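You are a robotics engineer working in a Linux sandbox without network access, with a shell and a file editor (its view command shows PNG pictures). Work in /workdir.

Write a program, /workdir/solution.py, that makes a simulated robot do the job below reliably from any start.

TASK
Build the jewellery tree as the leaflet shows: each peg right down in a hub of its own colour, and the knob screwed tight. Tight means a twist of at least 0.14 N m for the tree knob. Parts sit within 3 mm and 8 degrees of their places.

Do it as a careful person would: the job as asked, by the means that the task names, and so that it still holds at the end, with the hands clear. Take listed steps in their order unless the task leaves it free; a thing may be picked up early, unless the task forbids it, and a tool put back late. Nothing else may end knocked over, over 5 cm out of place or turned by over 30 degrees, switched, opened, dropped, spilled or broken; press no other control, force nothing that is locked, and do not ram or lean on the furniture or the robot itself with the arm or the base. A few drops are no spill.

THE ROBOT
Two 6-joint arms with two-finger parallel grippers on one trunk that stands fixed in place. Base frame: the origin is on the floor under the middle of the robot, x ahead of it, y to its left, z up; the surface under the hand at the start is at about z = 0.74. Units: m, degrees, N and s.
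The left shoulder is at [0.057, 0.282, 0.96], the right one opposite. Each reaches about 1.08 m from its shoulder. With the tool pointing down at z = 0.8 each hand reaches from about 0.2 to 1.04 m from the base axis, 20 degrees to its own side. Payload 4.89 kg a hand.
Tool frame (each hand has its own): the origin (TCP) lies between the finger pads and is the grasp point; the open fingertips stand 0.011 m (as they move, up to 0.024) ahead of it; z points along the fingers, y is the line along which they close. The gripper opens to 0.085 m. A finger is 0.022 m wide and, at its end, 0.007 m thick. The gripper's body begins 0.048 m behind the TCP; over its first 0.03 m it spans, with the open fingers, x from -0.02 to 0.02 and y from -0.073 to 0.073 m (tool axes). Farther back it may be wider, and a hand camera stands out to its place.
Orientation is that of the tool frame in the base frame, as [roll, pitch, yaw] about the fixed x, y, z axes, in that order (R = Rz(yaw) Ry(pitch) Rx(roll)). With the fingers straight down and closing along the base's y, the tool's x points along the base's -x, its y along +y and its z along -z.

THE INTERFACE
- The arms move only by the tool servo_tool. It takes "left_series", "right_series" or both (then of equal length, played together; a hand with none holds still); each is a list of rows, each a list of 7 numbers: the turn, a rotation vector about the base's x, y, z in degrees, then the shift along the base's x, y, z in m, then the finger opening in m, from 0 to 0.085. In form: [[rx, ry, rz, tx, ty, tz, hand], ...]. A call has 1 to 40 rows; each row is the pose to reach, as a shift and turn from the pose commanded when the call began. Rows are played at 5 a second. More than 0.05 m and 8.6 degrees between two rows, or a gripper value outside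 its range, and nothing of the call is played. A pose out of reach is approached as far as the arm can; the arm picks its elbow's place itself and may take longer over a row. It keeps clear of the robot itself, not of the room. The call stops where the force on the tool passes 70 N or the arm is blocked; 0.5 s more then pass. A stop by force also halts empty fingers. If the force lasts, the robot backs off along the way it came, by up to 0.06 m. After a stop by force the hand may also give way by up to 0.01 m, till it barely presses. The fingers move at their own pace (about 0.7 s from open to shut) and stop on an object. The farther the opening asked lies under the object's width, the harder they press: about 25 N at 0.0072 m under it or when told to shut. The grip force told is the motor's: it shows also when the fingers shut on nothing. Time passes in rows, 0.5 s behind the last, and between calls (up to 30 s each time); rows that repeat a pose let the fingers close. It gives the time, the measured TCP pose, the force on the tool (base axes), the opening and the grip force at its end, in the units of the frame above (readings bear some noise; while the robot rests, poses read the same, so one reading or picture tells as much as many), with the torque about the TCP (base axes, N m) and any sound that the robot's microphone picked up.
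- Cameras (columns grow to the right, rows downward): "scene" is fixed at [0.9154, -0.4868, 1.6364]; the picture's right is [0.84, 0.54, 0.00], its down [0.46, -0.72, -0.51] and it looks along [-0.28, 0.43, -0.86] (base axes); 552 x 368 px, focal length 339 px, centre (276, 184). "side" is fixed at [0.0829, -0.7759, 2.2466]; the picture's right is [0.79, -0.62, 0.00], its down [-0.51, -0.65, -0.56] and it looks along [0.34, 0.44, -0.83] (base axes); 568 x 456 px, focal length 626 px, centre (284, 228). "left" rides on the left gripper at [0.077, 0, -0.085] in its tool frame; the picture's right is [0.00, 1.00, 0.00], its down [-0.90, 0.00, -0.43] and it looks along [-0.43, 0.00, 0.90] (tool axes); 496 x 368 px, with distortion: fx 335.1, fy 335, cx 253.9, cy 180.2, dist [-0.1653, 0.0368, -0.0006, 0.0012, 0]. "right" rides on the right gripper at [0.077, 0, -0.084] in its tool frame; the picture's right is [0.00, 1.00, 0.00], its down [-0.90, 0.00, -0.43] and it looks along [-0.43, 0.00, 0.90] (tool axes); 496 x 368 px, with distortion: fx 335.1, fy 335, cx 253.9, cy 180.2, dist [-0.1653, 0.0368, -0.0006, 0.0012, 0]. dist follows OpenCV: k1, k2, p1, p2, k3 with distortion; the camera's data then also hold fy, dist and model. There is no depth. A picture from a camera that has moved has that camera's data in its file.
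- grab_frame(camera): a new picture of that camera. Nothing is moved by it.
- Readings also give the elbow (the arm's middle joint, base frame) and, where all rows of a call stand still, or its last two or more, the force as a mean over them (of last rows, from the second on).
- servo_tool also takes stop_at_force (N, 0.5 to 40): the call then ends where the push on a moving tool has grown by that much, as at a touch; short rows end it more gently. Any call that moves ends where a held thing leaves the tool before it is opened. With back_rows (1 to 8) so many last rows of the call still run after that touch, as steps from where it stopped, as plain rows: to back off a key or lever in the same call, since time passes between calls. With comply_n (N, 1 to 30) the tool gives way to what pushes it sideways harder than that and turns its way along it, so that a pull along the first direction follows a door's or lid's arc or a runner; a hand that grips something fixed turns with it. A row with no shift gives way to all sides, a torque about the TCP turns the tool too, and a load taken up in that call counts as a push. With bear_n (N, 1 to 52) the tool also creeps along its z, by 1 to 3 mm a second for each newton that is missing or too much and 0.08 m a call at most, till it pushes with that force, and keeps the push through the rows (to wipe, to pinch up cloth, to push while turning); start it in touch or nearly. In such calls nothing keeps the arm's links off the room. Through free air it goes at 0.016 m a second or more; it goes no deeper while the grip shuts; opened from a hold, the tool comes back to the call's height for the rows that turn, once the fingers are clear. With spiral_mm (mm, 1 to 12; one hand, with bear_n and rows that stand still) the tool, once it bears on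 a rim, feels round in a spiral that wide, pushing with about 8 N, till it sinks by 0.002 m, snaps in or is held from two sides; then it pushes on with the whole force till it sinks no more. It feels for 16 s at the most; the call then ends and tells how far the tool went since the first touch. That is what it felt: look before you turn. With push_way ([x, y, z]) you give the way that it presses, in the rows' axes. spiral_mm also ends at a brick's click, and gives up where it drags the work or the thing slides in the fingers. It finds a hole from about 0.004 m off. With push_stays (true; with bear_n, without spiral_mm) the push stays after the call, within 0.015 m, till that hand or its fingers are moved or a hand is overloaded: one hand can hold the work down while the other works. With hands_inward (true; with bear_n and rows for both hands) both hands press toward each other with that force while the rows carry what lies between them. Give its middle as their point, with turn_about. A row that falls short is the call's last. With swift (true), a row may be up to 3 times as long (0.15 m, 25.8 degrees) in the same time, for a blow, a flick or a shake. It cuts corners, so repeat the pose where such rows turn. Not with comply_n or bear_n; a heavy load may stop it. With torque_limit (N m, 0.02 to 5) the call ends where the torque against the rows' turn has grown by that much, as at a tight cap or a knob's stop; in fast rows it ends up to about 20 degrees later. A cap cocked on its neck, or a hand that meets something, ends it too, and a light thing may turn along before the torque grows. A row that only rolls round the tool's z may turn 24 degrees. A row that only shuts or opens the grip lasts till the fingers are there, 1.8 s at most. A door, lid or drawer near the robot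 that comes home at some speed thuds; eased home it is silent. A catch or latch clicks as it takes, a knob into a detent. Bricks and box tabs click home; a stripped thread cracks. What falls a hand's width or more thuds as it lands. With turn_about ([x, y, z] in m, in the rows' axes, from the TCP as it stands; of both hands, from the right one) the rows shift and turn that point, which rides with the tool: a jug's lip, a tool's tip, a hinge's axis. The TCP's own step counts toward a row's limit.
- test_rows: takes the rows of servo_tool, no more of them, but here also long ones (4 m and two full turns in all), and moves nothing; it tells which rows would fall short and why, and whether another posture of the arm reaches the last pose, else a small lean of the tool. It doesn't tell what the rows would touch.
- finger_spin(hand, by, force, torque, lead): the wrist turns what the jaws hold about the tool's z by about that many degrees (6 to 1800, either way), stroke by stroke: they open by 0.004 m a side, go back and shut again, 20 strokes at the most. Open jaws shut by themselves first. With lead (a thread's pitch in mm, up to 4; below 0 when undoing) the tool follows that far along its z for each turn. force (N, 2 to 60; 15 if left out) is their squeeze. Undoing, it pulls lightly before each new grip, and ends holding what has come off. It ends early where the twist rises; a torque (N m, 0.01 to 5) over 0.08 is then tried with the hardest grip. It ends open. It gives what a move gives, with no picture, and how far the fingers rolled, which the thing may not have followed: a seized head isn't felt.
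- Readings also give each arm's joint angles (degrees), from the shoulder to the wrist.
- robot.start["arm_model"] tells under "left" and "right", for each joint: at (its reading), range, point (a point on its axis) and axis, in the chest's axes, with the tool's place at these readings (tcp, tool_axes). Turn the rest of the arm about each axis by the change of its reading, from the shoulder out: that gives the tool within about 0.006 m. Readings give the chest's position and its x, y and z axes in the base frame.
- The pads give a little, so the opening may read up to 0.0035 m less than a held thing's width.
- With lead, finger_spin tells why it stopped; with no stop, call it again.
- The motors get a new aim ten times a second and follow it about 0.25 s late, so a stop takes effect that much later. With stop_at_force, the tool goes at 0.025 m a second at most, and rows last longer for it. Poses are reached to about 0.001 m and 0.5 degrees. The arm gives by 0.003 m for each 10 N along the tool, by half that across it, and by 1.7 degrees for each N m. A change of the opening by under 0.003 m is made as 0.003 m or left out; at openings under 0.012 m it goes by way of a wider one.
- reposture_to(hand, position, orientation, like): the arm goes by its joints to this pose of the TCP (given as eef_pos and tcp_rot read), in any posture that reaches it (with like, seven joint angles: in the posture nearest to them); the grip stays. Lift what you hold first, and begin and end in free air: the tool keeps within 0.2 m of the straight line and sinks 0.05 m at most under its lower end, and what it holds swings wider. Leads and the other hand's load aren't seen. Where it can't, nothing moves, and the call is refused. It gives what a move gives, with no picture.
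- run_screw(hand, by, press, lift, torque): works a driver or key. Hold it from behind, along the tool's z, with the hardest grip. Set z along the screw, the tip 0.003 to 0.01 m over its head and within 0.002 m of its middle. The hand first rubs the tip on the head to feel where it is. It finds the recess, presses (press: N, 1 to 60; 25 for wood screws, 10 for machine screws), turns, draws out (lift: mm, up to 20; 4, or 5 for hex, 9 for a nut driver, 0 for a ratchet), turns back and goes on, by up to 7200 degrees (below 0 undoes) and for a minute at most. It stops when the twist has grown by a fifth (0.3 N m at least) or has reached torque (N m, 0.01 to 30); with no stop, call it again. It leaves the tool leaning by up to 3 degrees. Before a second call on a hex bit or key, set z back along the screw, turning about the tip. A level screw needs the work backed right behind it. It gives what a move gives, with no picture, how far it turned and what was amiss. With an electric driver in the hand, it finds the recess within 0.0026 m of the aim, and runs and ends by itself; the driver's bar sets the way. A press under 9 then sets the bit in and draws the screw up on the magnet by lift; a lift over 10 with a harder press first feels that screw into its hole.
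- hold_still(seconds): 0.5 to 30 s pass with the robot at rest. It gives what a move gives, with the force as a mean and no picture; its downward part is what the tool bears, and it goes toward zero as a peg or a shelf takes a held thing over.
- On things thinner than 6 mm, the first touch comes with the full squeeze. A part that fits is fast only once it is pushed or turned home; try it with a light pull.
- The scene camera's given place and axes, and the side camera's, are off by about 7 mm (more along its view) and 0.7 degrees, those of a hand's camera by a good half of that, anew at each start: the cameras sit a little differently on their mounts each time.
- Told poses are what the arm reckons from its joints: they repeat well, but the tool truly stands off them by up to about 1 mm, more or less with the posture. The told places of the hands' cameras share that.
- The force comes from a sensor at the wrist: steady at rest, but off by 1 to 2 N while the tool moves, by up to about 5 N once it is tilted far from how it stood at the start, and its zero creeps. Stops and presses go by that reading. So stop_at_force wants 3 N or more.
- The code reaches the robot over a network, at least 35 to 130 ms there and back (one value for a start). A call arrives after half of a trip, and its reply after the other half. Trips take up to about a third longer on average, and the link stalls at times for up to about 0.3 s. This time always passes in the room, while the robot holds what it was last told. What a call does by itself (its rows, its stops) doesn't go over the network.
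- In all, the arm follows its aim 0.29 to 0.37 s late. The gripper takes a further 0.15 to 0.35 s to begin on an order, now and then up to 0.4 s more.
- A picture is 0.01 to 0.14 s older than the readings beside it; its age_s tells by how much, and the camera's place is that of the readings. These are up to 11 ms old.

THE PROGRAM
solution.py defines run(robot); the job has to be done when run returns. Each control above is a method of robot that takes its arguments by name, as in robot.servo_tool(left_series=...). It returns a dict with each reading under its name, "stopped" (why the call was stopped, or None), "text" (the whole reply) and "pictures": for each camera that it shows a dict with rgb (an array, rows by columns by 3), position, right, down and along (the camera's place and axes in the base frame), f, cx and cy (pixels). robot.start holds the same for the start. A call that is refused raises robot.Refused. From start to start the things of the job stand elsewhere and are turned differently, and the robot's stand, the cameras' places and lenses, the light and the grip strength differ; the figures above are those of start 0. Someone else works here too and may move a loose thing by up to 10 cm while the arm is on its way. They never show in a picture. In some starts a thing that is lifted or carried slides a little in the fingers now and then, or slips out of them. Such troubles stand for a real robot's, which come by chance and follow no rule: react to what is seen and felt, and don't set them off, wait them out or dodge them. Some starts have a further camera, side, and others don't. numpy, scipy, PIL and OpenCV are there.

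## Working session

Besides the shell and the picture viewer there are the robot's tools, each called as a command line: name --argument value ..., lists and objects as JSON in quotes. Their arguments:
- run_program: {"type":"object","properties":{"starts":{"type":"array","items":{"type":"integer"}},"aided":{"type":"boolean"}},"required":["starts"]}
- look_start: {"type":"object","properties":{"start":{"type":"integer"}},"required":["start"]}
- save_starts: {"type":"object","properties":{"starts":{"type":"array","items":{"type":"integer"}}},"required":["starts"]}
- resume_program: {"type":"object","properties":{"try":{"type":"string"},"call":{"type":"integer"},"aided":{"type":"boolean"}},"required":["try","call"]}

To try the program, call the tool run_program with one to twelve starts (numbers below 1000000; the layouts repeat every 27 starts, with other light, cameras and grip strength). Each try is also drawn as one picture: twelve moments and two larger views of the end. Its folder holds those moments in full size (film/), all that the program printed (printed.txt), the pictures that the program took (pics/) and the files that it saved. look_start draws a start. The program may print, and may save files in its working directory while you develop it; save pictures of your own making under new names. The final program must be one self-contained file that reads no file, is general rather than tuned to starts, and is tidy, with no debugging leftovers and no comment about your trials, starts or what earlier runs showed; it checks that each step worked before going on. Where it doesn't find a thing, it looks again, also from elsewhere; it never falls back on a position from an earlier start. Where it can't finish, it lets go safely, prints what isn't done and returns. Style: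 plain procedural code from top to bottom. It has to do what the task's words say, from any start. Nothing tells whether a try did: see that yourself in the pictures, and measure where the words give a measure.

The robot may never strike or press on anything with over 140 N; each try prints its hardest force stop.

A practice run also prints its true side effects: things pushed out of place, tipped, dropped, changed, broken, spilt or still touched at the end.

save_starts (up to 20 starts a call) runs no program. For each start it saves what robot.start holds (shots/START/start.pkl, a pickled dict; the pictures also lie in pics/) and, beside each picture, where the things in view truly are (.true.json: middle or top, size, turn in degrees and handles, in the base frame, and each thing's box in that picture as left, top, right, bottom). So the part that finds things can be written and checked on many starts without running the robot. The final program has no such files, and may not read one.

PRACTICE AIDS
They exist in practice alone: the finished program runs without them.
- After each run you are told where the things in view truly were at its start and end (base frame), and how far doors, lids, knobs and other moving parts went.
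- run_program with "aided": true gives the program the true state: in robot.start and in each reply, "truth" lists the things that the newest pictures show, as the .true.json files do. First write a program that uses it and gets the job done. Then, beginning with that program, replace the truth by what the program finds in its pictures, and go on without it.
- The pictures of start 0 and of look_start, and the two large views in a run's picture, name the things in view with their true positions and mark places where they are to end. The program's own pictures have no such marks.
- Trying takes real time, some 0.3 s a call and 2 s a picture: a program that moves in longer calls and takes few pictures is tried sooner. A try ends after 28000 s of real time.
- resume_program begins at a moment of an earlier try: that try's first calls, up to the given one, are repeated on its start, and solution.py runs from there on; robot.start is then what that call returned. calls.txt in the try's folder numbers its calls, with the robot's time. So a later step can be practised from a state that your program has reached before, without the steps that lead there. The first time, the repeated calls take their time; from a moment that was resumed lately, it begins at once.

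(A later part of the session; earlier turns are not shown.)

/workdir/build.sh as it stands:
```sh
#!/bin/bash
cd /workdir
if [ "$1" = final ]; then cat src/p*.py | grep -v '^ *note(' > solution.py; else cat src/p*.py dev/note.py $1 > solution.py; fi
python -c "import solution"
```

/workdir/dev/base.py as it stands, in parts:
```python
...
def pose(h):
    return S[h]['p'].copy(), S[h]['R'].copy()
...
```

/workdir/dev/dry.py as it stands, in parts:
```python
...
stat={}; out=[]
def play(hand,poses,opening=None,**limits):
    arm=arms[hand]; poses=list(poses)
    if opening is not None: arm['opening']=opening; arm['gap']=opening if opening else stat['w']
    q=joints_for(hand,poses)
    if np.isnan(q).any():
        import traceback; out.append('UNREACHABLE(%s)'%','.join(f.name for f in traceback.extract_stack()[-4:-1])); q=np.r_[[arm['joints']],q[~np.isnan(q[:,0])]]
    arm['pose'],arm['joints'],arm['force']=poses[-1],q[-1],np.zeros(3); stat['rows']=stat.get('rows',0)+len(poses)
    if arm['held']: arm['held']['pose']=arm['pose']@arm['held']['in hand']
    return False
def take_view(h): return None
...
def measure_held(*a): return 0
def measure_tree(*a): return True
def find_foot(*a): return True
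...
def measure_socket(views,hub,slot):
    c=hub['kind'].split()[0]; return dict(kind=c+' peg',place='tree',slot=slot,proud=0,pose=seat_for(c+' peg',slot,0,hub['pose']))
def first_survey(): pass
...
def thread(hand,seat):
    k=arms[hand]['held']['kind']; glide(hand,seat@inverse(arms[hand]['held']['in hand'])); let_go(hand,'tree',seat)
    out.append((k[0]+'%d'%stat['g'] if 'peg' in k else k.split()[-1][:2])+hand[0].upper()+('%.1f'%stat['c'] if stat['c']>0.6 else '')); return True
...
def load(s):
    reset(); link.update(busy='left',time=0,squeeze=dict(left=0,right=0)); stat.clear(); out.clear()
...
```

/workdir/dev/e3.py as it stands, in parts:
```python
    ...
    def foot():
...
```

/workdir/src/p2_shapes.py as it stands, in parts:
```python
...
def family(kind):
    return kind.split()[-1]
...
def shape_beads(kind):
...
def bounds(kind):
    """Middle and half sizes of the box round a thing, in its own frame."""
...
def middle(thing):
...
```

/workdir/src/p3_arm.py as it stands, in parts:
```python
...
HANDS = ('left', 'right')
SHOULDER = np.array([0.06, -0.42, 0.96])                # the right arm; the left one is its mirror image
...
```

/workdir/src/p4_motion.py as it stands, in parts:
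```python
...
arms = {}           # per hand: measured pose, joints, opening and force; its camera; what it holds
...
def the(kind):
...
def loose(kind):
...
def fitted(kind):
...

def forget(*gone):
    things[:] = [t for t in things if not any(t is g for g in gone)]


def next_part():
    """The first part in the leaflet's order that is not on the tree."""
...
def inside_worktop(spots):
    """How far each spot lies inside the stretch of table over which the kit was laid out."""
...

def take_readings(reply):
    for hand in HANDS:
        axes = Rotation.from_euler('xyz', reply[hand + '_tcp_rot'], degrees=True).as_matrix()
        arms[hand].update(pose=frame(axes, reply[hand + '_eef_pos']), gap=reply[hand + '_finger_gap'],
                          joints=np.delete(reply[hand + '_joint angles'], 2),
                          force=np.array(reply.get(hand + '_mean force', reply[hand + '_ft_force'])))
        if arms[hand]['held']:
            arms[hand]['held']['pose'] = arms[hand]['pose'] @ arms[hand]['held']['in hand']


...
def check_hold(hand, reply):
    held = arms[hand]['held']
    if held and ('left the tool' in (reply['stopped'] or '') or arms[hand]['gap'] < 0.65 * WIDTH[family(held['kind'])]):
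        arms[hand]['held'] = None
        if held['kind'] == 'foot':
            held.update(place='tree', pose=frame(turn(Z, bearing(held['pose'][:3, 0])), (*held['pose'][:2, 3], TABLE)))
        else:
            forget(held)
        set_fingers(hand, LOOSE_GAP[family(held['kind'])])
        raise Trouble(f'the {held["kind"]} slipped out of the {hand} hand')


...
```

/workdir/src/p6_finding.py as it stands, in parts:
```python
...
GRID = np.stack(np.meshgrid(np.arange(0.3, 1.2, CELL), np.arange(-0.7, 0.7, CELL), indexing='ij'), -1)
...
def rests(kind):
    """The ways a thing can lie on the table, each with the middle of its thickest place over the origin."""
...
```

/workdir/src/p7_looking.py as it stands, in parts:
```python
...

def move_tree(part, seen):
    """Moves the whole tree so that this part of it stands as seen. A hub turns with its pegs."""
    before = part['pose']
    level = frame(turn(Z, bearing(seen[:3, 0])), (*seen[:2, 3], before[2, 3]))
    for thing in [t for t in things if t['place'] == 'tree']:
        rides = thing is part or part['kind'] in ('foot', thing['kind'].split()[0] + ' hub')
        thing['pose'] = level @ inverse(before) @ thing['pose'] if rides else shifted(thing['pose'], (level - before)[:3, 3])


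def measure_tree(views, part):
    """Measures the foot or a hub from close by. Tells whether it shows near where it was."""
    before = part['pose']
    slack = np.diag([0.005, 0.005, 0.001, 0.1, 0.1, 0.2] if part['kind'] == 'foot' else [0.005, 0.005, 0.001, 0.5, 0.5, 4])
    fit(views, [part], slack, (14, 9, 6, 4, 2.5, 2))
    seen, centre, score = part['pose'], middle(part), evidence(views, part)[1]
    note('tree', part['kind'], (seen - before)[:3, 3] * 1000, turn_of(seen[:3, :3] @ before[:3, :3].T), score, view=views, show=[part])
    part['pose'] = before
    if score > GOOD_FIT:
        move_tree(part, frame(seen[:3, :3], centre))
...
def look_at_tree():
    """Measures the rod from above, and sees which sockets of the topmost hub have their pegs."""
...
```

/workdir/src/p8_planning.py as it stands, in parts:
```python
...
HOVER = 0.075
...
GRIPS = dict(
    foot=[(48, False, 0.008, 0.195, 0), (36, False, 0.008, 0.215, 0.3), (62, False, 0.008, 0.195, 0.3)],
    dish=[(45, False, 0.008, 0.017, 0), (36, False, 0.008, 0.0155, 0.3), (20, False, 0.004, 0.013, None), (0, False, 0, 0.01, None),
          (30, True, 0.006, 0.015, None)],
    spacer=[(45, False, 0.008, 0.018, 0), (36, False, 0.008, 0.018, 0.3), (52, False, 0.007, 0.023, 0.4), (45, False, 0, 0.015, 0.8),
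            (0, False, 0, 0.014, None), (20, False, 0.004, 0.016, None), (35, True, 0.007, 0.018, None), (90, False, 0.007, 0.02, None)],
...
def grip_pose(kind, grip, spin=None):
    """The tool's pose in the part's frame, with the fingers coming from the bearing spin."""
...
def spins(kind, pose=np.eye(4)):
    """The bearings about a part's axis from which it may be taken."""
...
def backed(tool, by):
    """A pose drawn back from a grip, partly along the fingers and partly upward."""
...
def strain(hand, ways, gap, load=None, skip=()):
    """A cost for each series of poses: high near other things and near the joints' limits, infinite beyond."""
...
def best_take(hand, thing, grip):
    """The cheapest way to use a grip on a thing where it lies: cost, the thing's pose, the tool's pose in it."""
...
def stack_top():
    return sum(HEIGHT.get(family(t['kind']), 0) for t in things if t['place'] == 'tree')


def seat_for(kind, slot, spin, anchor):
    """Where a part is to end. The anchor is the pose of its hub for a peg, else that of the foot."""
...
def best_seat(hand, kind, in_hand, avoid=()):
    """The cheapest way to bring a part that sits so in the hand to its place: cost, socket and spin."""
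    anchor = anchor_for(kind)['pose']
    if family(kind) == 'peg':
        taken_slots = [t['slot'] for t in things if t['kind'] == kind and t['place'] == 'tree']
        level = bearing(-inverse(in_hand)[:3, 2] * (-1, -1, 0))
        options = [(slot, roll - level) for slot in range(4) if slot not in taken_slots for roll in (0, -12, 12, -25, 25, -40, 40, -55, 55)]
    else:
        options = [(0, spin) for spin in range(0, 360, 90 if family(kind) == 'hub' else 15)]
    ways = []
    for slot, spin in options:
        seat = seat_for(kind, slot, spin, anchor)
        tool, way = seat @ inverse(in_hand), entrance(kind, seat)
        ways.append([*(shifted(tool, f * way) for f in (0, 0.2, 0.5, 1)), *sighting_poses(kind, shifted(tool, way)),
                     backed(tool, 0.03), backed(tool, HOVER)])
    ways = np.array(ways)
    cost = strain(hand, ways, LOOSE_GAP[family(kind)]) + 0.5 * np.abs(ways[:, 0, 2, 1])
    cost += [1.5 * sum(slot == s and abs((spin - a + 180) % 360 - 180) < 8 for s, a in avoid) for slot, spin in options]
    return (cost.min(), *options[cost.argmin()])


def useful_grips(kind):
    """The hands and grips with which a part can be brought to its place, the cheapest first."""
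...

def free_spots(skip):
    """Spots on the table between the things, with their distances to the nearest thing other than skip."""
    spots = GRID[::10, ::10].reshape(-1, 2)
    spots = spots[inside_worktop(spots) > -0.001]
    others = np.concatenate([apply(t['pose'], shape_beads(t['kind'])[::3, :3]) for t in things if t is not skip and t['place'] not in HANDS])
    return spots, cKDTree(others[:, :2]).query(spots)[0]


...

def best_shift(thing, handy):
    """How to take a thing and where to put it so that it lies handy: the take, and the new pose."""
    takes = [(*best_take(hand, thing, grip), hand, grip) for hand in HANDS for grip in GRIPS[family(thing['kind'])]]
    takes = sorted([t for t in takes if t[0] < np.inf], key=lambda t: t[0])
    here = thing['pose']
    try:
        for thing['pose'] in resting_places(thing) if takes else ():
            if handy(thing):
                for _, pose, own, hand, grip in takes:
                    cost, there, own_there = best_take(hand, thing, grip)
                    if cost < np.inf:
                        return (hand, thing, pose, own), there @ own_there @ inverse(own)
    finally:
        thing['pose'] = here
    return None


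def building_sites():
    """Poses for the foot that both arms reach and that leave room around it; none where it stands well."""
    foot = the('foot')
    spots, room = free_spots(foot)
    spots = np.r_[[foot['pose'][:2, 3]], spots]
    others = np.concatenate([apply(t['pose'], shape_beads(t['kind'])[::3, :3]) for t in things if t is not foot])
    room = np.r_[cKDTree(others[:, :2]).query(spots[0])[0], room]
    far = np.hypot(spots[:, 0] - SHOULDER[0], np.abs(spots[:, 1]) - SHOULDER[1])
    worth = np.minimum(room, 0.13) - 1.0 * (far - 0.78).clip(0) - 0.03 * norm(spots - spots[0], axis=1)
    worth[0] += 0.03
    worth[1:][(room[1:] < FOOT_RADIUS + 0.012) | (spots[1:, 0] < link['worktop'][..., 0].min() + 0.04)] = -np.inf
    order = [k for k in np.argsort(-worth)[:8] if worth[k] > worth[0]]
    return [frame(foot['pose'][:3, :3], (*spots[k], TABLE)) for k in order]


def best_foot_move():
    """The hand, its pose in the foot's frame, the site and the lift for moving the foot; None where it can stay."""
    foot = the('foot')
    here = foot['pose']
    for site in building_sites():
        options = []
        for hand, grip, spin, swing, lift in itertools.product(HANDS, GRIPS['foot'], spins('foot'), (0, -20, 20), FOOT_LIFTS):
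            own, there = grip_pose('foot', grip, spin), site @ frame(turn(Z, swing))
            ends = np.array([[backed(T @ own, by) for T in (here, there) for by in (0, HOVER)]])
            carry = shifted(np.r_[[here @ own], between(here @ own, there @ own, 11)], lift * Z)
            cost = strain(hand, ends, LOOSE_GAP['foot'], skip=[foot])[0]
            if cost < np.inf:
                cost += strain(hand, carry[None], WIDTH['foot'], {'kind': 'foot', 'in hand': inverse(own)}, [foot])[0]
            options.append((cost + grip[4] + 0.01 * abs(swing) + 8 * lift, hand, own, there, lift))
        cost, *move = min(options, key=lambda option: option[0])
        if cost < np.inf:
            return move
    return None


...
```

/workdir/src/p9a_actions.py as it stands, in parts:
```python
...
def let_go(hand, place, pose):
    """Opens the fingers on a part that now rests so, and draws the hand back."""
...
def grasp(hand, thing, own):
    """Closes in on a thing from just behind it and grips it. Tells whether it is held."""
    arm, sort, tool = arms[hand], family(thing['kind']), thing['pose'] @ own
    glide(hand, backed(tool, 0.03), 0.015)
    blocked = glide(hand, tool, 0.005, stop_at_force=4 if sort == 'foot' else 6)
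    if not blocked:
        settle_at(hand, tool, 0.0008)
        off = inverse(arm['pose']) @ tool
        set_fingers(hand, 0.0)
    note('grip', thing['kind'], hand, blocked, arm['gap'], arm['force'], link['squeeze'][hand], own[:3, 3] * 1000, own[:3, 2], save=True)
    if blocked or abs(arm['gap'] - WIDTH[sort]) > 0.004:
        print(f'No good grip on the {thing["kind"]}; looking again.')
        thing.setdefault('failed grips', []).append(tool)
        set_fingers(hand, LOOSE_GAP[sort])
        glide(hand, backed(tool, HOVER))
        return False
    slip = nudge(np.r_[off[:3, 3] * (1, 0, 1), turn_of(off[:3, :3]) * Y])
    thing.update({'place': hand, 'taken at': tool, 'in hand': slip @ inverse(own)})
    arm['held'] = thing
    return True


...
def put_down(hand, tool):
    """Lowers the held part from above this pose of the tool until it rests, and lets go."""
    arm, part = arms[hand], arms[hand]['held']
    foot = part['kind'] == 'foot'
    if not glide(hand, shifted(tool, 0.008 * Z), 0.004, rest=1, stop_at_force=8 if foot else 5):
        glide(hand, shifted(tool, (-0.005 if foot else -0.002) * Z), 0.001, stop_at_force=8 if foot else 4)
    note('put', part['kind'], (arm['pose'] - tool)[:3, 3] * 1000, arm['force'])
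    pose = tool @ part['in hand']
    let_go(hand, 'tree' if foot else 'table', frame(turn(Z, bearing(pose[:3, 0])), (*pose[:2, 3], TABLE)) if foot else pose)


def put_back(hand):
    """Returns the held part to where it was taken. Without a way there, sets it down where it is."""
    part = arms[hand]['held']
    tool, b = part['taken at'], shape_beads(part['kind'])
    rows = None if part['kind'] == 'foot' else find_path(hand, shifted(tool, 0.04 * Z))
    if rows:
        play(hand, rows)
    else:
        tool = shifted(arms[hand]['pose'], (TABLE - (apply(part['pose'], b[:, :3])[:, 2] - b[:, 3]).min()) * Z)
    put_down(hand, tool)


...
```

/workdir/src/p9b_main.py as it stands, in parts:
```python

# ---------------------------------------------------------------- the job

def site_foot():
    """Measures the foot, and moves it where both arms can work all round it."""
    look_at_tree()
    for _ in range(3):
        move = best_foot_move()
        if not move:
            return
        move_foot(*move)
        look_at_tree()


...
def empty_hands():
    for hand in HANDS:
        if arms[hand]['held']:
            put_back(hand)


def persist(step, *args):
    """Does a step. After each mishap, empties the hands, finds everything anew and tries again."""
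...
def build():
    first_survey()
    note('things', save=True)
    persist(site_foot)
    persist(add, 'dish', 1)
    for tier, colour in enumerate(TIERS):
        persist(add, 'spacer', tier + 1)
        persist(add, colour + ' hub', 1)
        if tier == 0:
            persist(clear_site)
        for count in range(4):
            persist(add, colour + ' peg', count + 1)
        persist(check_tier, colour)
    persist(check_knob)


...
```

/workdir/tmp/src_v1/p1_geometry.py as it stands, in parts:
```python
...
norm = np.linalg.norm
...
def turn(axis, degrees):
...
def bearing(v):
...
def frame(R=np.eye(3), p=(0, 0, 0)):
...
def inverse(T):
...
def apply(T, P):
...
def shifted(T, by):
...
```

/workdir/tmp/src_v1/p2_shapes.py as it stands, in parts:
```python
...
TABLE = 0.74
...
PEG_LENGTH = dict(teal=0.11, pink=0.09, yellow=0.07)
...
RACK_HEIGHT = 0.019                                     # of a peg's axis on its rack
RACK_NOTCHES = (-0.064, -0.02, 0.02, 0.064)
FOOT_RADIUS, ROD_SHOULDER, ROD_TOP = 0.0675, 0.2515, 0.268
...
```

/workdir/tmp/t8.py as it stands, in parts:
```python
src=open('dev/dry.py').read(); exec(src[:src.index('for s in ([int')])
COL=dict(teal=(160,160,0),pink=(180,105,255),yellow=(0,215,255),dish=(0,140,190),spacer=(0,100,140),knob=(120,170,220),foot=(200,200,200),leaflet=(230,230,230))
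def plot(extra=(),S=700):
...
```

```bash
cd /workdir && cat > tmp/t20.py <<'EOF'
exec(open('tmp/t8.py').read())
ims=[]
for s in (5,7,13,23):
    load(s)
    try: build()
    except Trouble as e: print(s,e,out[-3:])
    pickle.dump(([{k:v for k,v in t.items() if k!='view'} for t in things],dict(link)),open(f'tmp/fail{s}.pkl','wb'))
    k=next_part(); print([ (t['pose'][:3,3], t['pose'][2,2]) for t in loose(k)], the('foot')['pose'][:2,3])
    print(' useful',[(round(c,2),h,g[:2]) for c,h,g in useful_grips(k)])
    print(' takes',[(h,g[:2],round(best_take(h,loose(k)[0],g)[0],2)) for h in HANDS for g in GRIPS[family(k)] if best_take(h,loose(k)[0],g)[0]<9])
    ims.append(plot(S=560))
cv2.imwrite('tmp/a.png',np.vstack([np.hstack(ims[:2]),np.hstack(ims[2:])]))
EOF
OMP_NUM_THREADS=1 python tmp/t20.py
```

```text
5 no knob can be taken ['y48R', 'y57R', 'y90L']
[(array([0.64, 0.04, 0.74]), np.float64(1.0))] [0.844 0.055]
 useful []
 takes [('left', (0, False), np.float64(0.26)), ('left', (25, False), np.float64(0.27)), ('left', (45, False), np.float64(0.28)), ('left', (40, True), np.float64(0.34)), ('right', (0, False), np.float64(0.26)), ('right', (25, False), np.float64(0.27)), ('right', (45, False), np.float64(0.28)), ('right', (40, True), np.float64(0.32))]
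7 no knob can be taken ['y48R', 'y48R', 'y66R1.2']
[(array([0.96 , 0.153, 0.74 ]), np.float64(0.9999999871677004))] [0.66 0.16]
 useful [(np.float64(0.17), 'left', (0, False))]
 takes [('left', (25, False), np.float64(0.32)), ('left', (45, False), np.float64(0.33)), ('left', (40, True), np.float64(0.38)), ('right', (45, False), np.float64(1.46))]
13 no knob can be taken ['y48R', 'y48R', 'y48R']
[(array([0.829, 0.03 , 0.74 ]), np.float64(0.9999996398146609))] [ 0.66 -0.16]
 useful [(np.float64(0.17), 'right', (0, False))]
 takes [('left', (0, False), np.float64(0.26)), ('left', (25, False), np.float64(0.27)), ('left', (45, False), np.float64(0.28)), ('left', (40, True), np.float64(0.34)), ('right', (40, True), np.float64(1.22))]
23 no teal peg can be taken ['t48L', 't48L', 't48L']
[(array([0.523, 0.291, 0.759]), np.float64(0.0006608543834750787))] [ 0.711 -0.09 ]
 useful [(np.float64(0.35), 'right', (48, True)), (np.float64(0.47), 'right', (41, True)), (np.float64(0.62), 'right', (57, True)), (np.float64(1.44), 'right', (66, True))]
 takes [('left', (48, True), np.float64(1.0)), ('left', (41, True), np.float64(1.04)), ('left', (57, True), np.float64(0.94)), ('left', (66, True), np.float64(0.84)), ('left', (76, True), np.float64(0.77)), ('left', (90, True), np.float64(0.74)), ('left', (90, True), np.float64(0.82)), ('left', (90, True), np.float64(0.74)), ('left', (70, True), np.float64(0.88)), ('left', (115, True), np.float64(0.92)), ('left', (120, True), np.float64(0.94)), ('left', (90, False), np.float64(0.24)), ('left', (90, False), np.float64(0.23)), ('left', (70, False), np.float64(0.28)), ('left', (115, False), np.float64(0.41)), ('left', (120, False), np.float64(0.44)), ('right', (76, True), np.float64(1.55)), ('right', (90, True), np.float64(0.51)), ('right', (90,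 True), np.float64(0.55)), ('right', (90, True), np.float64(0.51)), ('right', (115, True), np.float64(0.47)), ('right', (120, True), np.float64(0.43)), ('right', (90, False), np.float64(0.33)), ('right', (90, False), np.float64(0.3)), ('right', (115, False), np.float64(0.28)), ('right', (120, False), np.float64(0.23))]
```

View /workdir/tmp/a.png

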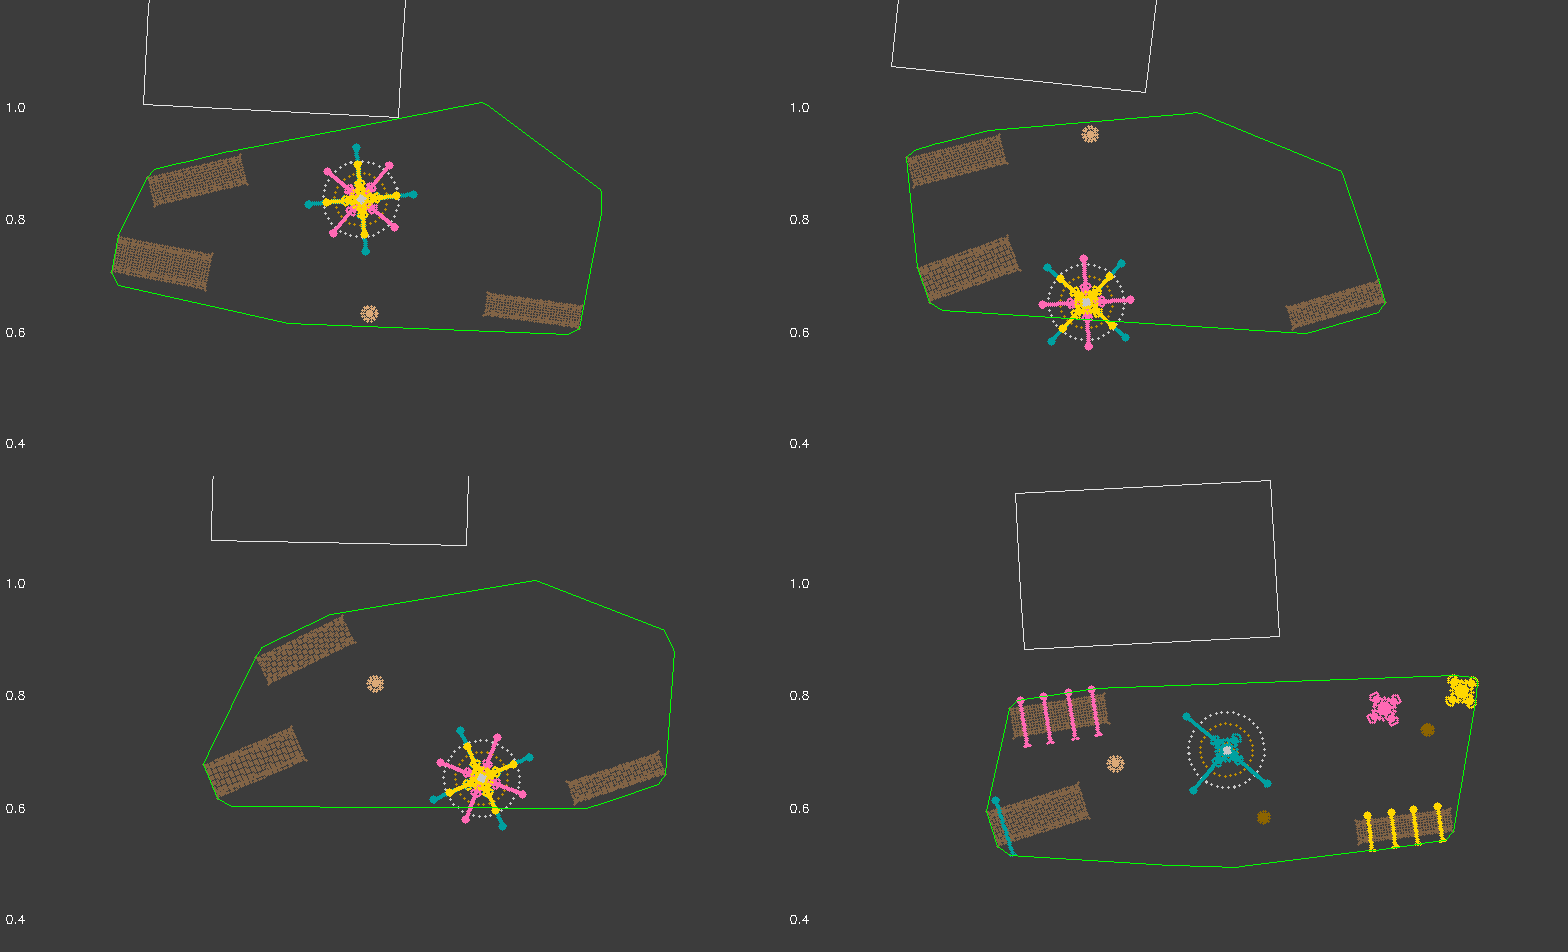

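```bash
cd /workdir && cat > tmp/t21.py <<'EOF'
exec(open('tmp/t8.py').read())
ims=[]
for s in (5,9,23,14):
    load(s); foot=the('foot'); here=foot['pose']
    print(s,here[:2,3],bearing(here[:3,0]),[T[:2,3] for T in building_sites()])
    for hand,grip in itertools.product(HANDS,GRIPS['foot']):
        print('  ',hand,grip[0],[round(strain(hand,np.array([[backed(here@grip_pose('foot',grip,sp),b) for b in (0,HOVER)]]),0.04,skip=[foot])[0],2) for sp in spins('foot')])
    ims.append(plot(S=560))
cv2.imwrite('tmp/a.png',np.vstack([np.hstack(ims[:2]),np.hstack(ims[2:])]))
EOF
OMP_NUM_THREADS=1 python tmp/t21.py | sed 's/np.float64//g;s/array//g'
```

```text
5 [0.844 0.055] -39.64494442589095 []
   left 48 [(0.08), (0.09), (inf), (inf)]
   left 36 [(0.08), (0.09), (inf), (inf)]
   left 62 [(0.08), (0.47), (inf), (inf)]
   right 48 [(0.19), (0.08), (inf), (inf)]
   right 36 [(1.05), (0.08), (inf), (inf)]
   right 62 [(0.4), (0.08), (inf), (inf)]
9 [0.79  0.097] -13.735582880760589 []
   left 48 [(0.08), (0.42), (inf), (0.08)]
   left 36 [(0.08), (0.28), (inf), (0.08)]
   left 62 [(0.08), (inf), (inf), (0.27)]
   right 48 [(0.08), (0.08), (inf), (inf)]
   right 36 [(0.08), (0.08), (inf), (inf)]
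   right 62 [(0.09), (0.15), (inf), (inf)]
23 [ 0.711 -0.09 ] 5.130670861245607 []
   left 48 [(0.08), (inf), (inf), (0.08)]
   left 36 [(0.08), (inf), (inf), (0.08)]
   left 62 [(0.08), (inf), (inf), (0.28)]
   right 48 [(0.08), (0.08), (inf), (0.12)]
   right 36 [(0.08), (0.08), (inf), (0.08)]
   right 62 [(0.08), (0.4), (inf), (inf)]
14 [ 0.835 -0.042] 9.894561580897095 [([ 0.78, -0.04]), ([ 0.76, -0.04]), ([ 0.8 , -0.04])]
   left 48 [(0.08), (inf), (inf), (0.08)]
   left 36 [(0.08), (inf), (inf), (0.08)]
   left 62 [(0.08), (inf), (inf), (0.3)]
   right 48 [(0.08), (0.08), (inf), (inf)]
   right 36 [(0.08), (0.09), (inf), (inf)]
   right 62 [(0.08), (0.38), (inf), (inf)]
```

View /workdir/tmp/a.png

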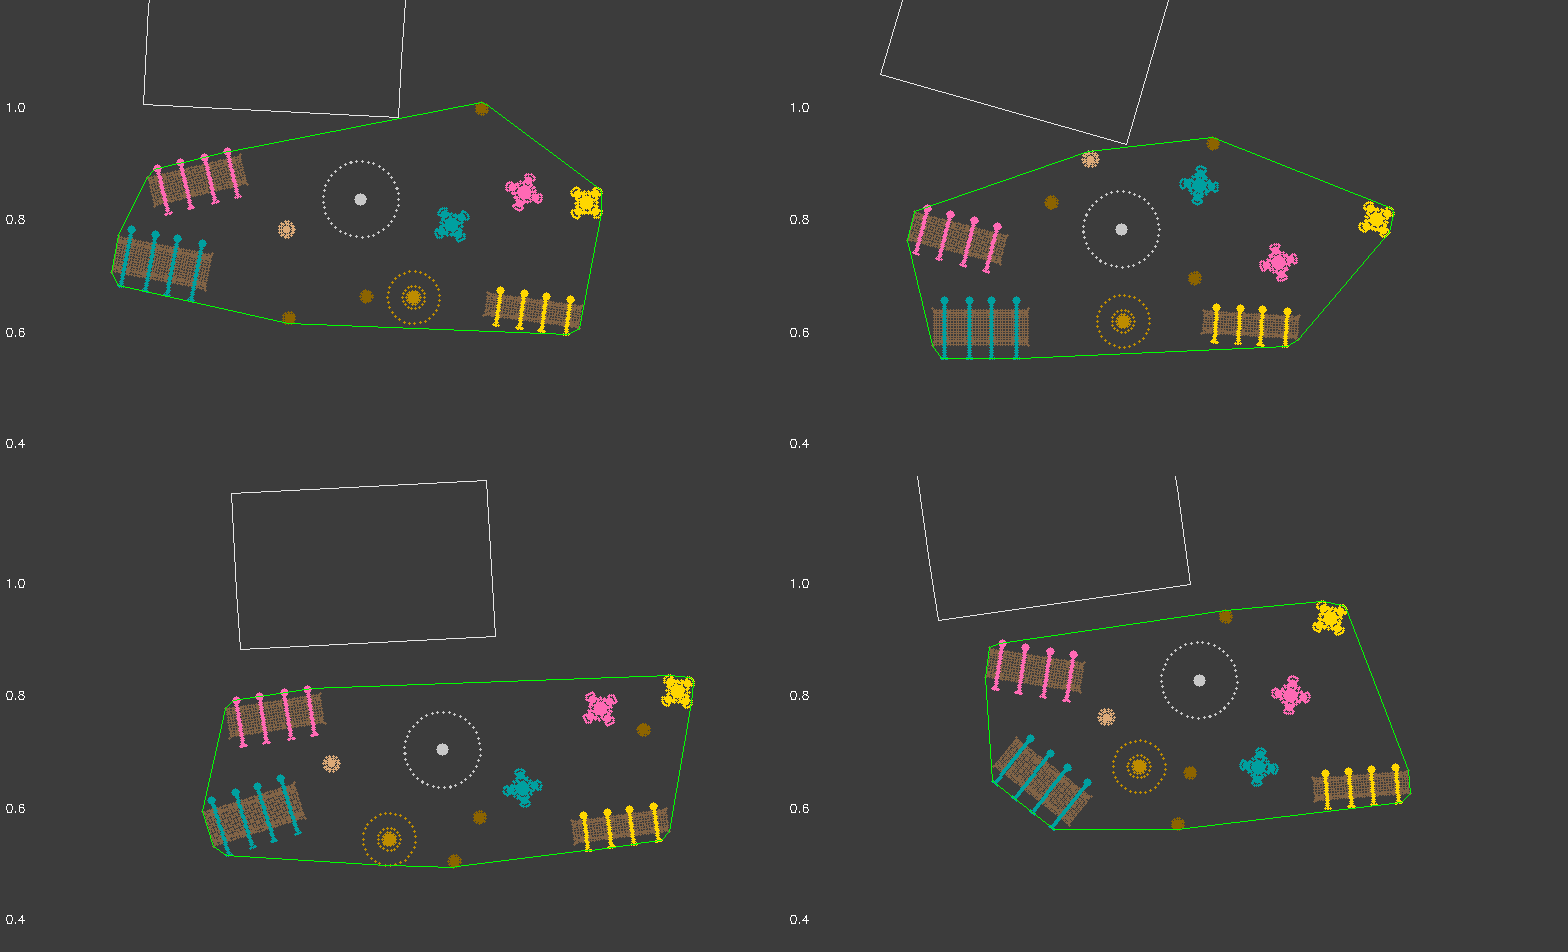

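```bash
cd /workdir && python - <<'EOF'
p='src/p4_motion.py'; s=open(p).read()
s=s.replace('''        if arms[hand]['held']:
            arms[hand]['held']['pose'] = arms[hand]['pose'] @ arms[hand]['held']['in hand']
''','''        carry_along(hand)
''')
s=s.replace('''def take_readings(reply):''','''def move_tree(part, seen):
    """Moves the whole tree so that this part of it stands as seen. A hub turns with its pegs."""
    before = part['pose']
    level = frame(turn(Z, bearing(seen[:3, 0])), (*seen[:2, 3], before[2, 3]))
    for thing in on_tree():
        rides = thing is part or part['kind'] in ('foot', thing['kind'].split()[0] + ' hub')
        thing['pose'] = level @ inverse(before) @ thing['pose'] if rides else shifted(thing['pose'], (level - before)[:3, 3])


def carry_along(hand):
    held = arms[hand]['held']
    if held and held['kind'] == 'foot':
        move_tree(held, arms[hand]['pose'] @ held['in hand'])
    elif held:
        held['pose'] = arms[hand]['pose'] @ held['in hand']


def take_readings(reply):''')
s=s.replace('''def forget(*gone):''','''def on_tree():
    return [t for t in things if t['place'] == 'tree']


def forget(*gone):''')
s=s.replace('''        if held['kind'] == 'foot':
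            held.update(place='tree', pose=frame(turn(Z, bearing(held['pose'][:3, 0])), (*held['pose'][:2, 3], TABLE)))
        else:
            forget(held)
''','''        if held['kind'] != 'foot':
            forget(held)
''')
open(p,'w').write(s)

p='src/p7_looking.py'; s=open(p).read()
a=s.index('def move_tree'); b=s.index('def measure_tree'); s=s[:a]+s[b:]
open(p,'w').write(s)

p='src/p8_planning.py'; s=open(p).read()
s=s.replace("for t in things if t['place'] == 'tree')\n\n\ndef seat_for","for t in on_tree())\n\n\ndef seat_for")
s=s.replace("taken_slots = [t['slot'] for t in things if t['kind'] == kind and t['place'] == 'tree']","taken_slots = [t['slot'] for t in fitted(kind)]")
a=s.index('def free_spots'); b=s.index('def best_shift')
s=s[:a]+'''def room_at(spots, skip):
    """The distance from each spot on the table to the nearest thing that is not to be skipped."""
    others = [apply(t['pose'], shape_beads(t['kind'])[::3, :3]) for t in things if not any(t is s for s in skip)]
    return cKDTree(np.concatenate(others)[:, :2]).query(spots)[0]


def table_spots(margin):
    spots = GRID[::10, ::10].reshape(-1, 2)
    return spots[inside_worktop(spots) > margin]


def farther_reach(spots):
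    """The distance to each spot from the farther shoulder."""
    return np.hypot(spots[:, 0] - SHOULDER[0], np.abs(spots[:, 1]) - SHOULDER[1])


def resting_places(thing):
    """Poses in which a part could be put down: a peg in a free notch of a rack, anything on a free spot."""
    kind, places = thing['kind'], []
    if family(kind) == 'peg':
        pegs, length = [middle(t) for t in things if family(t['kind']) == 'peg'], PEG_LENGTH[kind.split()[0]]
        for yaw, rack, y in itertools.product((0, 180), [t for t in things if family(t['kind']) == 'rack'], RACK_NOTCHES):
            notch = rack['pose'] @ frame(turn(Z, yaw), (0, y, RACK_HEIGHT))
            fits = 0.44 * PEG_LENGTH[rack['kind'].split()[0]] + 0.035 < length
            if fits and min(norm(notch[:3, 3] - p) for p in pegs) > 0.025:
                places.append(notch @ frame(turn(Y, 90), -length / 2 * X))
    spots = table_spots(0.01)
    room = room_at(spots, [thing])
    worth = np.minimum(room, 0.1) - 0.1 * norm(spots - middle(thing)[:2], axis=1) - 0.3 * (farther_reach(spots) - 0.78).clip(0)
    worth[room < norm(bounds(kind)[1]) + 0.01] = -np.inf
    ways = [T for T, _ in rests(kind) if T[2, 2] > -0.5][family(kind) == 'peg':]
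    for _ in range(14):
        if worth.max() == -np.inf:
            break
        spot = spots[worth.argmax()]
        worth[norm(spots - spot, axis=1) < 0.07] = -np.inf
        for T in ways:
            yaws = (0, 45) if T[2, 2] > 0.9 else (0, -45, 45, -90, 90, 180)
            centred = shifted(T, -apply(T, bounds(kind)[0]) * (1, 1, 0))
            places += [frame(turn(Z, yaw), (*spot, 0)) @ centred for yaw in yaws]
    return sorted(places, key=lambda T: T[2, 2] < 0.9)


'''+s[b:]
a=s.index('def building_sites'); b=s.index('def best_foot_move')
s=s[:a]+'''def building_sites(reach):
    """Poses for the foot within this reach of both shoulders and with room around it; none where it stands well."""
    foot = the('foot')
    spots = np.r_[[foot['pose'][:2, 3]], table_spots(0.04)]
    room = room_at(spots, on_tree())
    worth = np.minimum(room, 0.12) - (farther_reach(spots) - reach).clip(0) - 0.03 * norm(spots - spots[0], axis=1)
    worth[0] += 0.035
    worth[1:][room[1:] < FOOT_RADIUS + 0.012] = -np.inf
    return [frame(foot['pose'][:3, :3], (*spots[k], TABLE)) for k in np.argsort(-worth)[:8] if worth[k] > worth[0]]


'''+s[b:]
s=s.replace('def best_foot_move():','def best_foot_move(reach):').replace('building_sites():','building_sites(reach):')
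s=s.replace('''    foot = the('foot')
    here = foot['pose']
    for site''','''    here = the('foot')['pose']
    for site''')
s=s.replace("LOOSE_GAP['foot'], skip=[foot])[0]","LOOSE_GAP['foot'], skip=on_tree())[0]").replace("inverse(own)}, [foot])[0]","inverse(own)}, on_tree())[0]")
open(p,'w').write(s)

p='src/p9a_actions.py'; s=open(p).read()
s=s.replace("thing.update({'place': hand, 'taken at'","thing.update({'place': 'tree' if sort == 'foot' else hand, 'taken at'")
s=s.replace('''    pose = tool @ part['in hand']
    let_go(hand, 'tree' if foot else 'table', frame(turn(Z, bearing(pose[:3, 0])), (*pose[:2, 3], TABLE)) if foot else pose)
''','''    let_go(hand, *(('tree', part['pose']) if foot else ('table', tool @ part['in hand'])))
''')
s=s.replace('''        tool = shifted(arms[hand]['pose'], (TABLE - (apply(part['pose'], b[:, :3])[:, 2] - b[:, 3]).min()) * Z)
''','''        lowest = (apply(arms[hand]['pose'] @ part['in hand'], b[:, :3])[:, 2] - b[:, 3]).min()
        tool = shifted(arms[hand]['pose'], (TABLE - lowest) * Z)
''')
open(p,'w').write(s)

p='src/p9b_main.py'; s=open(p).read()
s=s.replace('''def site_foot():
    """Measures the foot, and moves it where both arms can work all round it."""
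    look_at_tree()
    for _ in range(3):
        move = best_foot_move()''','''def site_foot(reach):
    """Moves the foot within this reach of both shoulders, unless it stands well."""
    for _ in range(3):
        move = best_foot_move(reach)''')
s=s.replace('''    persist(site_foot)
''','''    persist(look_at_tree)
    persist(site_foot, LONG_REACH)
''')
s=s.replace('''            persist(clear_site)
''','''            persist(site_foot, EASY_REACH)
            persist(clear_site)
''')
s=s.replace('''# ---------------------------------------------------------------- the job

''','''# ---------------------------------------------------------------- the job

LONG_REACH, EASY_REACH = 0.97, 0.78         # enough for threading, and for working all round the tree


''')
open(p,'w').write(s)
p='dev/dry.py'; s=open(p).read()
s=s.replace("    if arm['held']: arm['held']['pose']=arm['pose']@arm['held']['in hand']\n","    carry_along(hand)\n")
open(p,'w').write(s)
EOF
cat > dev/dryall.sh <<'EOF'
cd /workdir
(OMP_NUM_THREADS=1 timeout 570 python dev/dry.py $(seq 0 2 26) > tmp/dry_a.txt 2>&1 &  OMP_NUM_THREADS=1 timeout 570 python dev/dry.py $(seq 1 2 26) > tmp/dry_b.txt 2>&1; wait); cat tmp/dry_a.txt tmp/dry_b.txt | sort -n
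EOF
bash dev/dryall.sh
```

```text
                                                     ~~~~~~~~~^^^^^^^^^^^
                                                     ~~~~~~~~~^^^^^^^^^^^
                                               ~~~~~^^^^^^^^^^^^^^^^^^
                                               ~~~~~^^^^^^^^^^^^^^^^^^
                                 ~~~~^^^^
                                 ~~~~^^^^
                ~~~~^^^^^^^
                ~~~~^^^^^^^
          ~~~~~^^^^^^
          ~~~~~^^^^^^
         ~~~~~^^
         ~~~~~^^
    add('knob', 1)
    add('knob', 1)
    def grasp(h,t,own): stat['g']=round(math.degrees(math.acos(-own[2,2]))); stat['w']=WIDTH[family(t['kind'])]; return _gr(h,t,own)
    def grasp(h,t,own): stat['g']=round(math.degrees(math.acos(-own[2,2]))); stat['w']=WIDTH[family(t['kind'])]; return _gr(h,t,own)
    def persist(step,*a): return step(*a)
    def persist(step,*a): return step(*a)
    if still_there(take_view(hand), thing) and grasp(hand, thing, own):
    if still_there(take_view(hand), thing) and grasp(hand, thing, own):
    if take and pick(*take):
    if take and pick(*take):
    mount(fetch(kind))
    mount(fetch(kind))
    persist(check_knob)
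    persist(check_knob)
    try: build(); park(link['busy'])
    try: build(); park(link['busy'])
    ~~~^^^^^^^^^^^
    ~~~^^^^^^^^^^^
    ~~~~~~~^^^^^^^^^^^^
    ~~~~~~~^^^^^^^^^^^^
  File "/workdir/dev/dry.py", line 24, in persist
  File "/workdir/dev/dry.py", line 24, in persist
  File "/workdir/dev/dry.py", line 32, in grasp
  File "/workdir/dev/dry.py", line 32, in grasp
  File "/workdir/dev/dry.py", line 46, in <module>
  File "/workdir/dev/dry.py", line 46, in <module>
  File "/workdir/src/p9a_actions.py", line 52, in pick
  File "/workdir/src/p9a_actions.py", line 52, in pick
  File "/workdir/src/p9a_actions.py", line 97, in fetch
  File "/workdir/src/p9a_actions.py", line 97, in fetch
  File "/workdir/src/p9b_main.py", line 100, in build
  File "/workdir/src/p9b_main.py", line 100, in build
  File "/workdir/src/p9b_main.py", line 32, in add
  File "/workdir/src/p9b_main.py", line 32, in add
  File "/workdir/src/p9b_main.py", line 54, in check_knob
  File "/workdir/src/p9b_main.py", line 54, in check_knob
0 [0.711 0.017] [0.711 0.017] 41s 2380 diL spL huR Sk t48L t48L t48L t57L spR huR p66L p66L p66L p66L spR huR y48R y48R y48R y90L knL
Traceback (most recent call last):
Traceback (most recent call last):
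ValueError: math domain error
ValueError: math domain error
1 [0.781 0.088] [0.66 0.06] 27s 1976 diR spR huR F14 spL huR p66L p66L p76L0.7 p76L0.7 spR huR y48R y48R y48R y57R0.6 knL
2 [ 0.597 -0.074] [ 0.597 -0.074] 34s 2056 diR spR huR t48L t48L t48L t48L spR huR p57L p66L p66L p66L spL huR y48R y48R y48R y48R knL
3 [0.796 0.08 ] [0.7  0.02] 36s 2264 diL spL huR F14 spL huR p76L0.6 p76L0.6 Sp p76L0.7 Sp p48L spR huR y48R y48R y48R y66R Sk knR
5 [0.844 0.055] [0.7  0.02] 25s 1986 diL spL huL F14 spR huR p76L0.6 p76L0.6 p76L0.8 p76L0.8 spR huR y48R y48R y48R y48R0.8 knL
7 [0.787 0.166] [ 0.66 -0.08] 39s 2311 diR spL huL F55 spL huR p90L0.9 p90L1.2 Sp p48L Sp p57L spL huR y48R y48R y48R y48R Sk knL
9 [0.79  0.097] [0.64 0.1 ] 31s 1995 diL spL huR F14 spR huR p66L p57L p57L p57L spR huR y48R y48R y48R y66R knL
11 [0.745 0.083] [0.64 0.08] 27s 1894 diR spL huR F14 spL huR p66L p66L p66L p66L spR huR y48R y48R y48R y57R knL
```

```bash
cd /workdir && python - <<'EOF'
p='dev/dry.py'; s=open(p).read()
s=s.replace("math.acos(-own[2,2])","math.acos(np.clip(-own[2,2],-1,1))")
s=s.replace("c=hub['kind'].split()[0]; return dict(","c=hub['kind'].split()[0]; return (c+' peg',slot) in stat and dict(")
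s=s.replace("k=arms[hand]['held']['kind']; glide","k=arms[hand]['held']['kind']; stat[k,arms[hand]['held']['slot']]=1; glide")
open(p,'w').write(s)
EOF
bash dev/dryall.sh
```

```text
0 [0.711 0.017] [0.711 0.017] 38s 2380 diL spL huR Sk t48L t48L t48L t57L spR huR p66L p66L p66L p66L spR huR y48R y48R y48R y90L knL
1 [0.781 0.088] [0.66 0.06] 31s 2333 diR spR huR F14 t48L t48L t48L t48L spL huR p66L p66L p76L0.7 p76L0.7 spR huR y48R y48R y48R y57R0.6 knL
2 [ 0.597 -0.074] [ 0.597 -0.074] 33s 2056 diR spR huR t48L t48L t48L t48L spR huR p57L p66L p66L p66L spL huR y48R y48R y48R y48R knL
3 [0.796 0.08 ] [0.7  0.02] 43s 2717 diL spL huR F14 t48L t48L t48L t57L spL huR p76L0.6 p76L0.6 Sp p48L Sp p48L spR huR y48R y48R y48R y66R Sk knR
4 [ 0.751 -0.139] [ 0.66 -0.02] 41s 2591 diL spL huR F14 Sk t48L t48L t48L t48L spL huR p66L p66L p66L Sp p48L spR huR y48R y48R y48R Sp y48R knR
5 [0.844 0.055] [0.7  0.02] 31s 2394 diL spL huL F14 t57L t57L t48L t48L spR huR p76L0.6 p76L0.6 p76L0.8 p76L0.8 spR huR y48R y48R y48R y48R0.8 knL
6 [ 0.719 -0.024] [ 0.719 -0.024] 27s 2223 diL spL huL t48L t48L t48L t57L1.0 spR huR p57L p66L p57L p66L0.7 spL huR y48R y48R y48R y57R knL
7 [0.787 0.166] [ 0.66 -0.08] 41s 2701 diR spL huL F55 t48L t57L t48L t57L spL huR p90L0.9 p90L1.2 Sp p57L Sp p57L spL huR y48R y48R y48R y48R Sk knL
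8 [0.834 0.052] [0.66 0.06] 31s 2440 diL spL huR F14 t48L t48L t48L t48L spR huR p90L0.9 p76L0.6 p76L0.7 p76L1.7 spR huR y48R y48R y48R y57R0.6 knL
9 [0.79  0.097] [0.64 0.1 ] 33s 2343 diL spL huR F14 t48L t48L t48L t48L spR huR p66L p57L p57L p57L spR huR y48R y48R y48R y66R knL
10 [ 0.611 -0.034] [ 0.611 -0.034] 38s 2234 diR spR huR t48L t48L t48L t48L spR huR p66L p66L p66L p66L spR huR y48R y48R y48R y48R knL
11 [0.745 0.083] [0.64 0.08] 31s 2339 diR spL huR F14 t48L t48L t48L t48L spL huR p66L p66L p66L p66L spR huR y48R y48R y48R y57R knL
12 [0.85  0.067] [0.7  0.02] 27s 2366 diL spL huL F14 t48L t48L t48L t57L spR huR p66L p66L p66L p66L spR huR y48R y48R y48R y66R knL
13 [ 0.854 -0.093] [ 0.7  -0.02] 31s 2412 diR spR huR F14 Sk t48L t48L t48L t48L0.9 spR huR p66L p76L0.6 p76L0.6 p76L0.7 spR huR y48R y48R y48R y57R knR
14 [ 0.835 -0.042] [0.62 0.06] 43s 2589 diR spL huR F55 Sk t48L t48L t48L t48L spR huR p76L0.6 p76L0.7 p76L0.7 Sp p48L spR huR y48R y48R y48R y48R0.7 knR
15 [0.542 0.052] [0.542 0.052] 33s 2157 diR spR huR t48L t48L t48L t48L spL huR p57L p57L p57L p57L spL huR y48L y48L y48R y48R knL
16 [ 0.637 -0.04 ] [ 0.637 -0.04 ] 41s 2517 diL spR huR t48R t48L t48L t48L spR huR p90L0.9 p90L1.0 p76L0.7 Sp p57R spL huR y48R y48R y48R y48R Sk knL
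17 [0.685 0.049] [0.685 0.049] 34s 2538 diR spL huR t48L t48L t41L t41L spL huR p76L0.6 p76L0.6 p76L0.6 p76L0.7 spL huR y57R y57R y57R y57R0.6 Sk knL
18 [ 0.706 -0.03 ] [ 0.706 -0.03 ] 29s 2323 diR spL huL t48L t48L t48L t57L spR huR p48L p57L p66L p66L spR huR y48R y48R y48R y90L knL
19 [ 0.58  -0.154] [ 0.58  -0.154] 29s 2287 diR spR huL t48L t48L t48L t48L spL huR p76L0.6 p66L p76L0.6 p76L1.7 spR huR y48R y48R y48R y48R knL
20 [ 0.759 -0.129] [ 0.68 -0.04] 26s 2454 diL spL huR F14 t48L t48L t48L t48L0.9 spL huR p66L p57L p66L p66L spR huR y48R y48R y48R y57R knL
21 [0.689 0.03 ] [0.689 0.03 ] 31s 2364 diR spR huL Sk t48L t48L t48L t48L spR huR p57L p57L p57L p57L spR huR y48R y48R y48R y48R1.4 knL
22 [ 0.694 -0.014] [ 0.694 -0.014] 33s 2406 diL spR huR t48L t48L t48L t48L1.0 spR huL p48L p57L p57L p57L spL huR y48R y48R y48R y90L knL
23 [ 0.711 -0.09 ] [ 0.68 -0.04] 27s 2325 diL spL huR F14 Sk t48L t48L t48L t57L spL huR p66L p66L p66L p66L spR huR y48R y48R y48R y48R knR
24 [ 0.95  -0.032] [ 0.7  -0.02] 29s 2489 diR spL huL F14 t48L t48L t48L t48L1.1 spR huR p66L p66L p66L p66L spR huR y48R y48R y57R y90R1.2 knL
25 [0.677 0.047] [0.677 0.047] 30s 2147 diR spR huR t48L t48L t48L t48L spL huR p57L p57L p57L p66L spL huR y48R y48R y48R y66R knL
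26 [ 0.811 -0.043] [ 0.7  -0.02] 29s 2420 diL spR huR F14 t48L t48L t48L t57L0.7 spL huR p57L p57L p66L p66L spR huR y48R y48R y48R y90R Sk knR
```

```bash
cd /workdir && ./build.sh && python -m pyflakes solution.py 2>/dev/null | head; wc -l solution.py
```

```text
1938 solution.py
```

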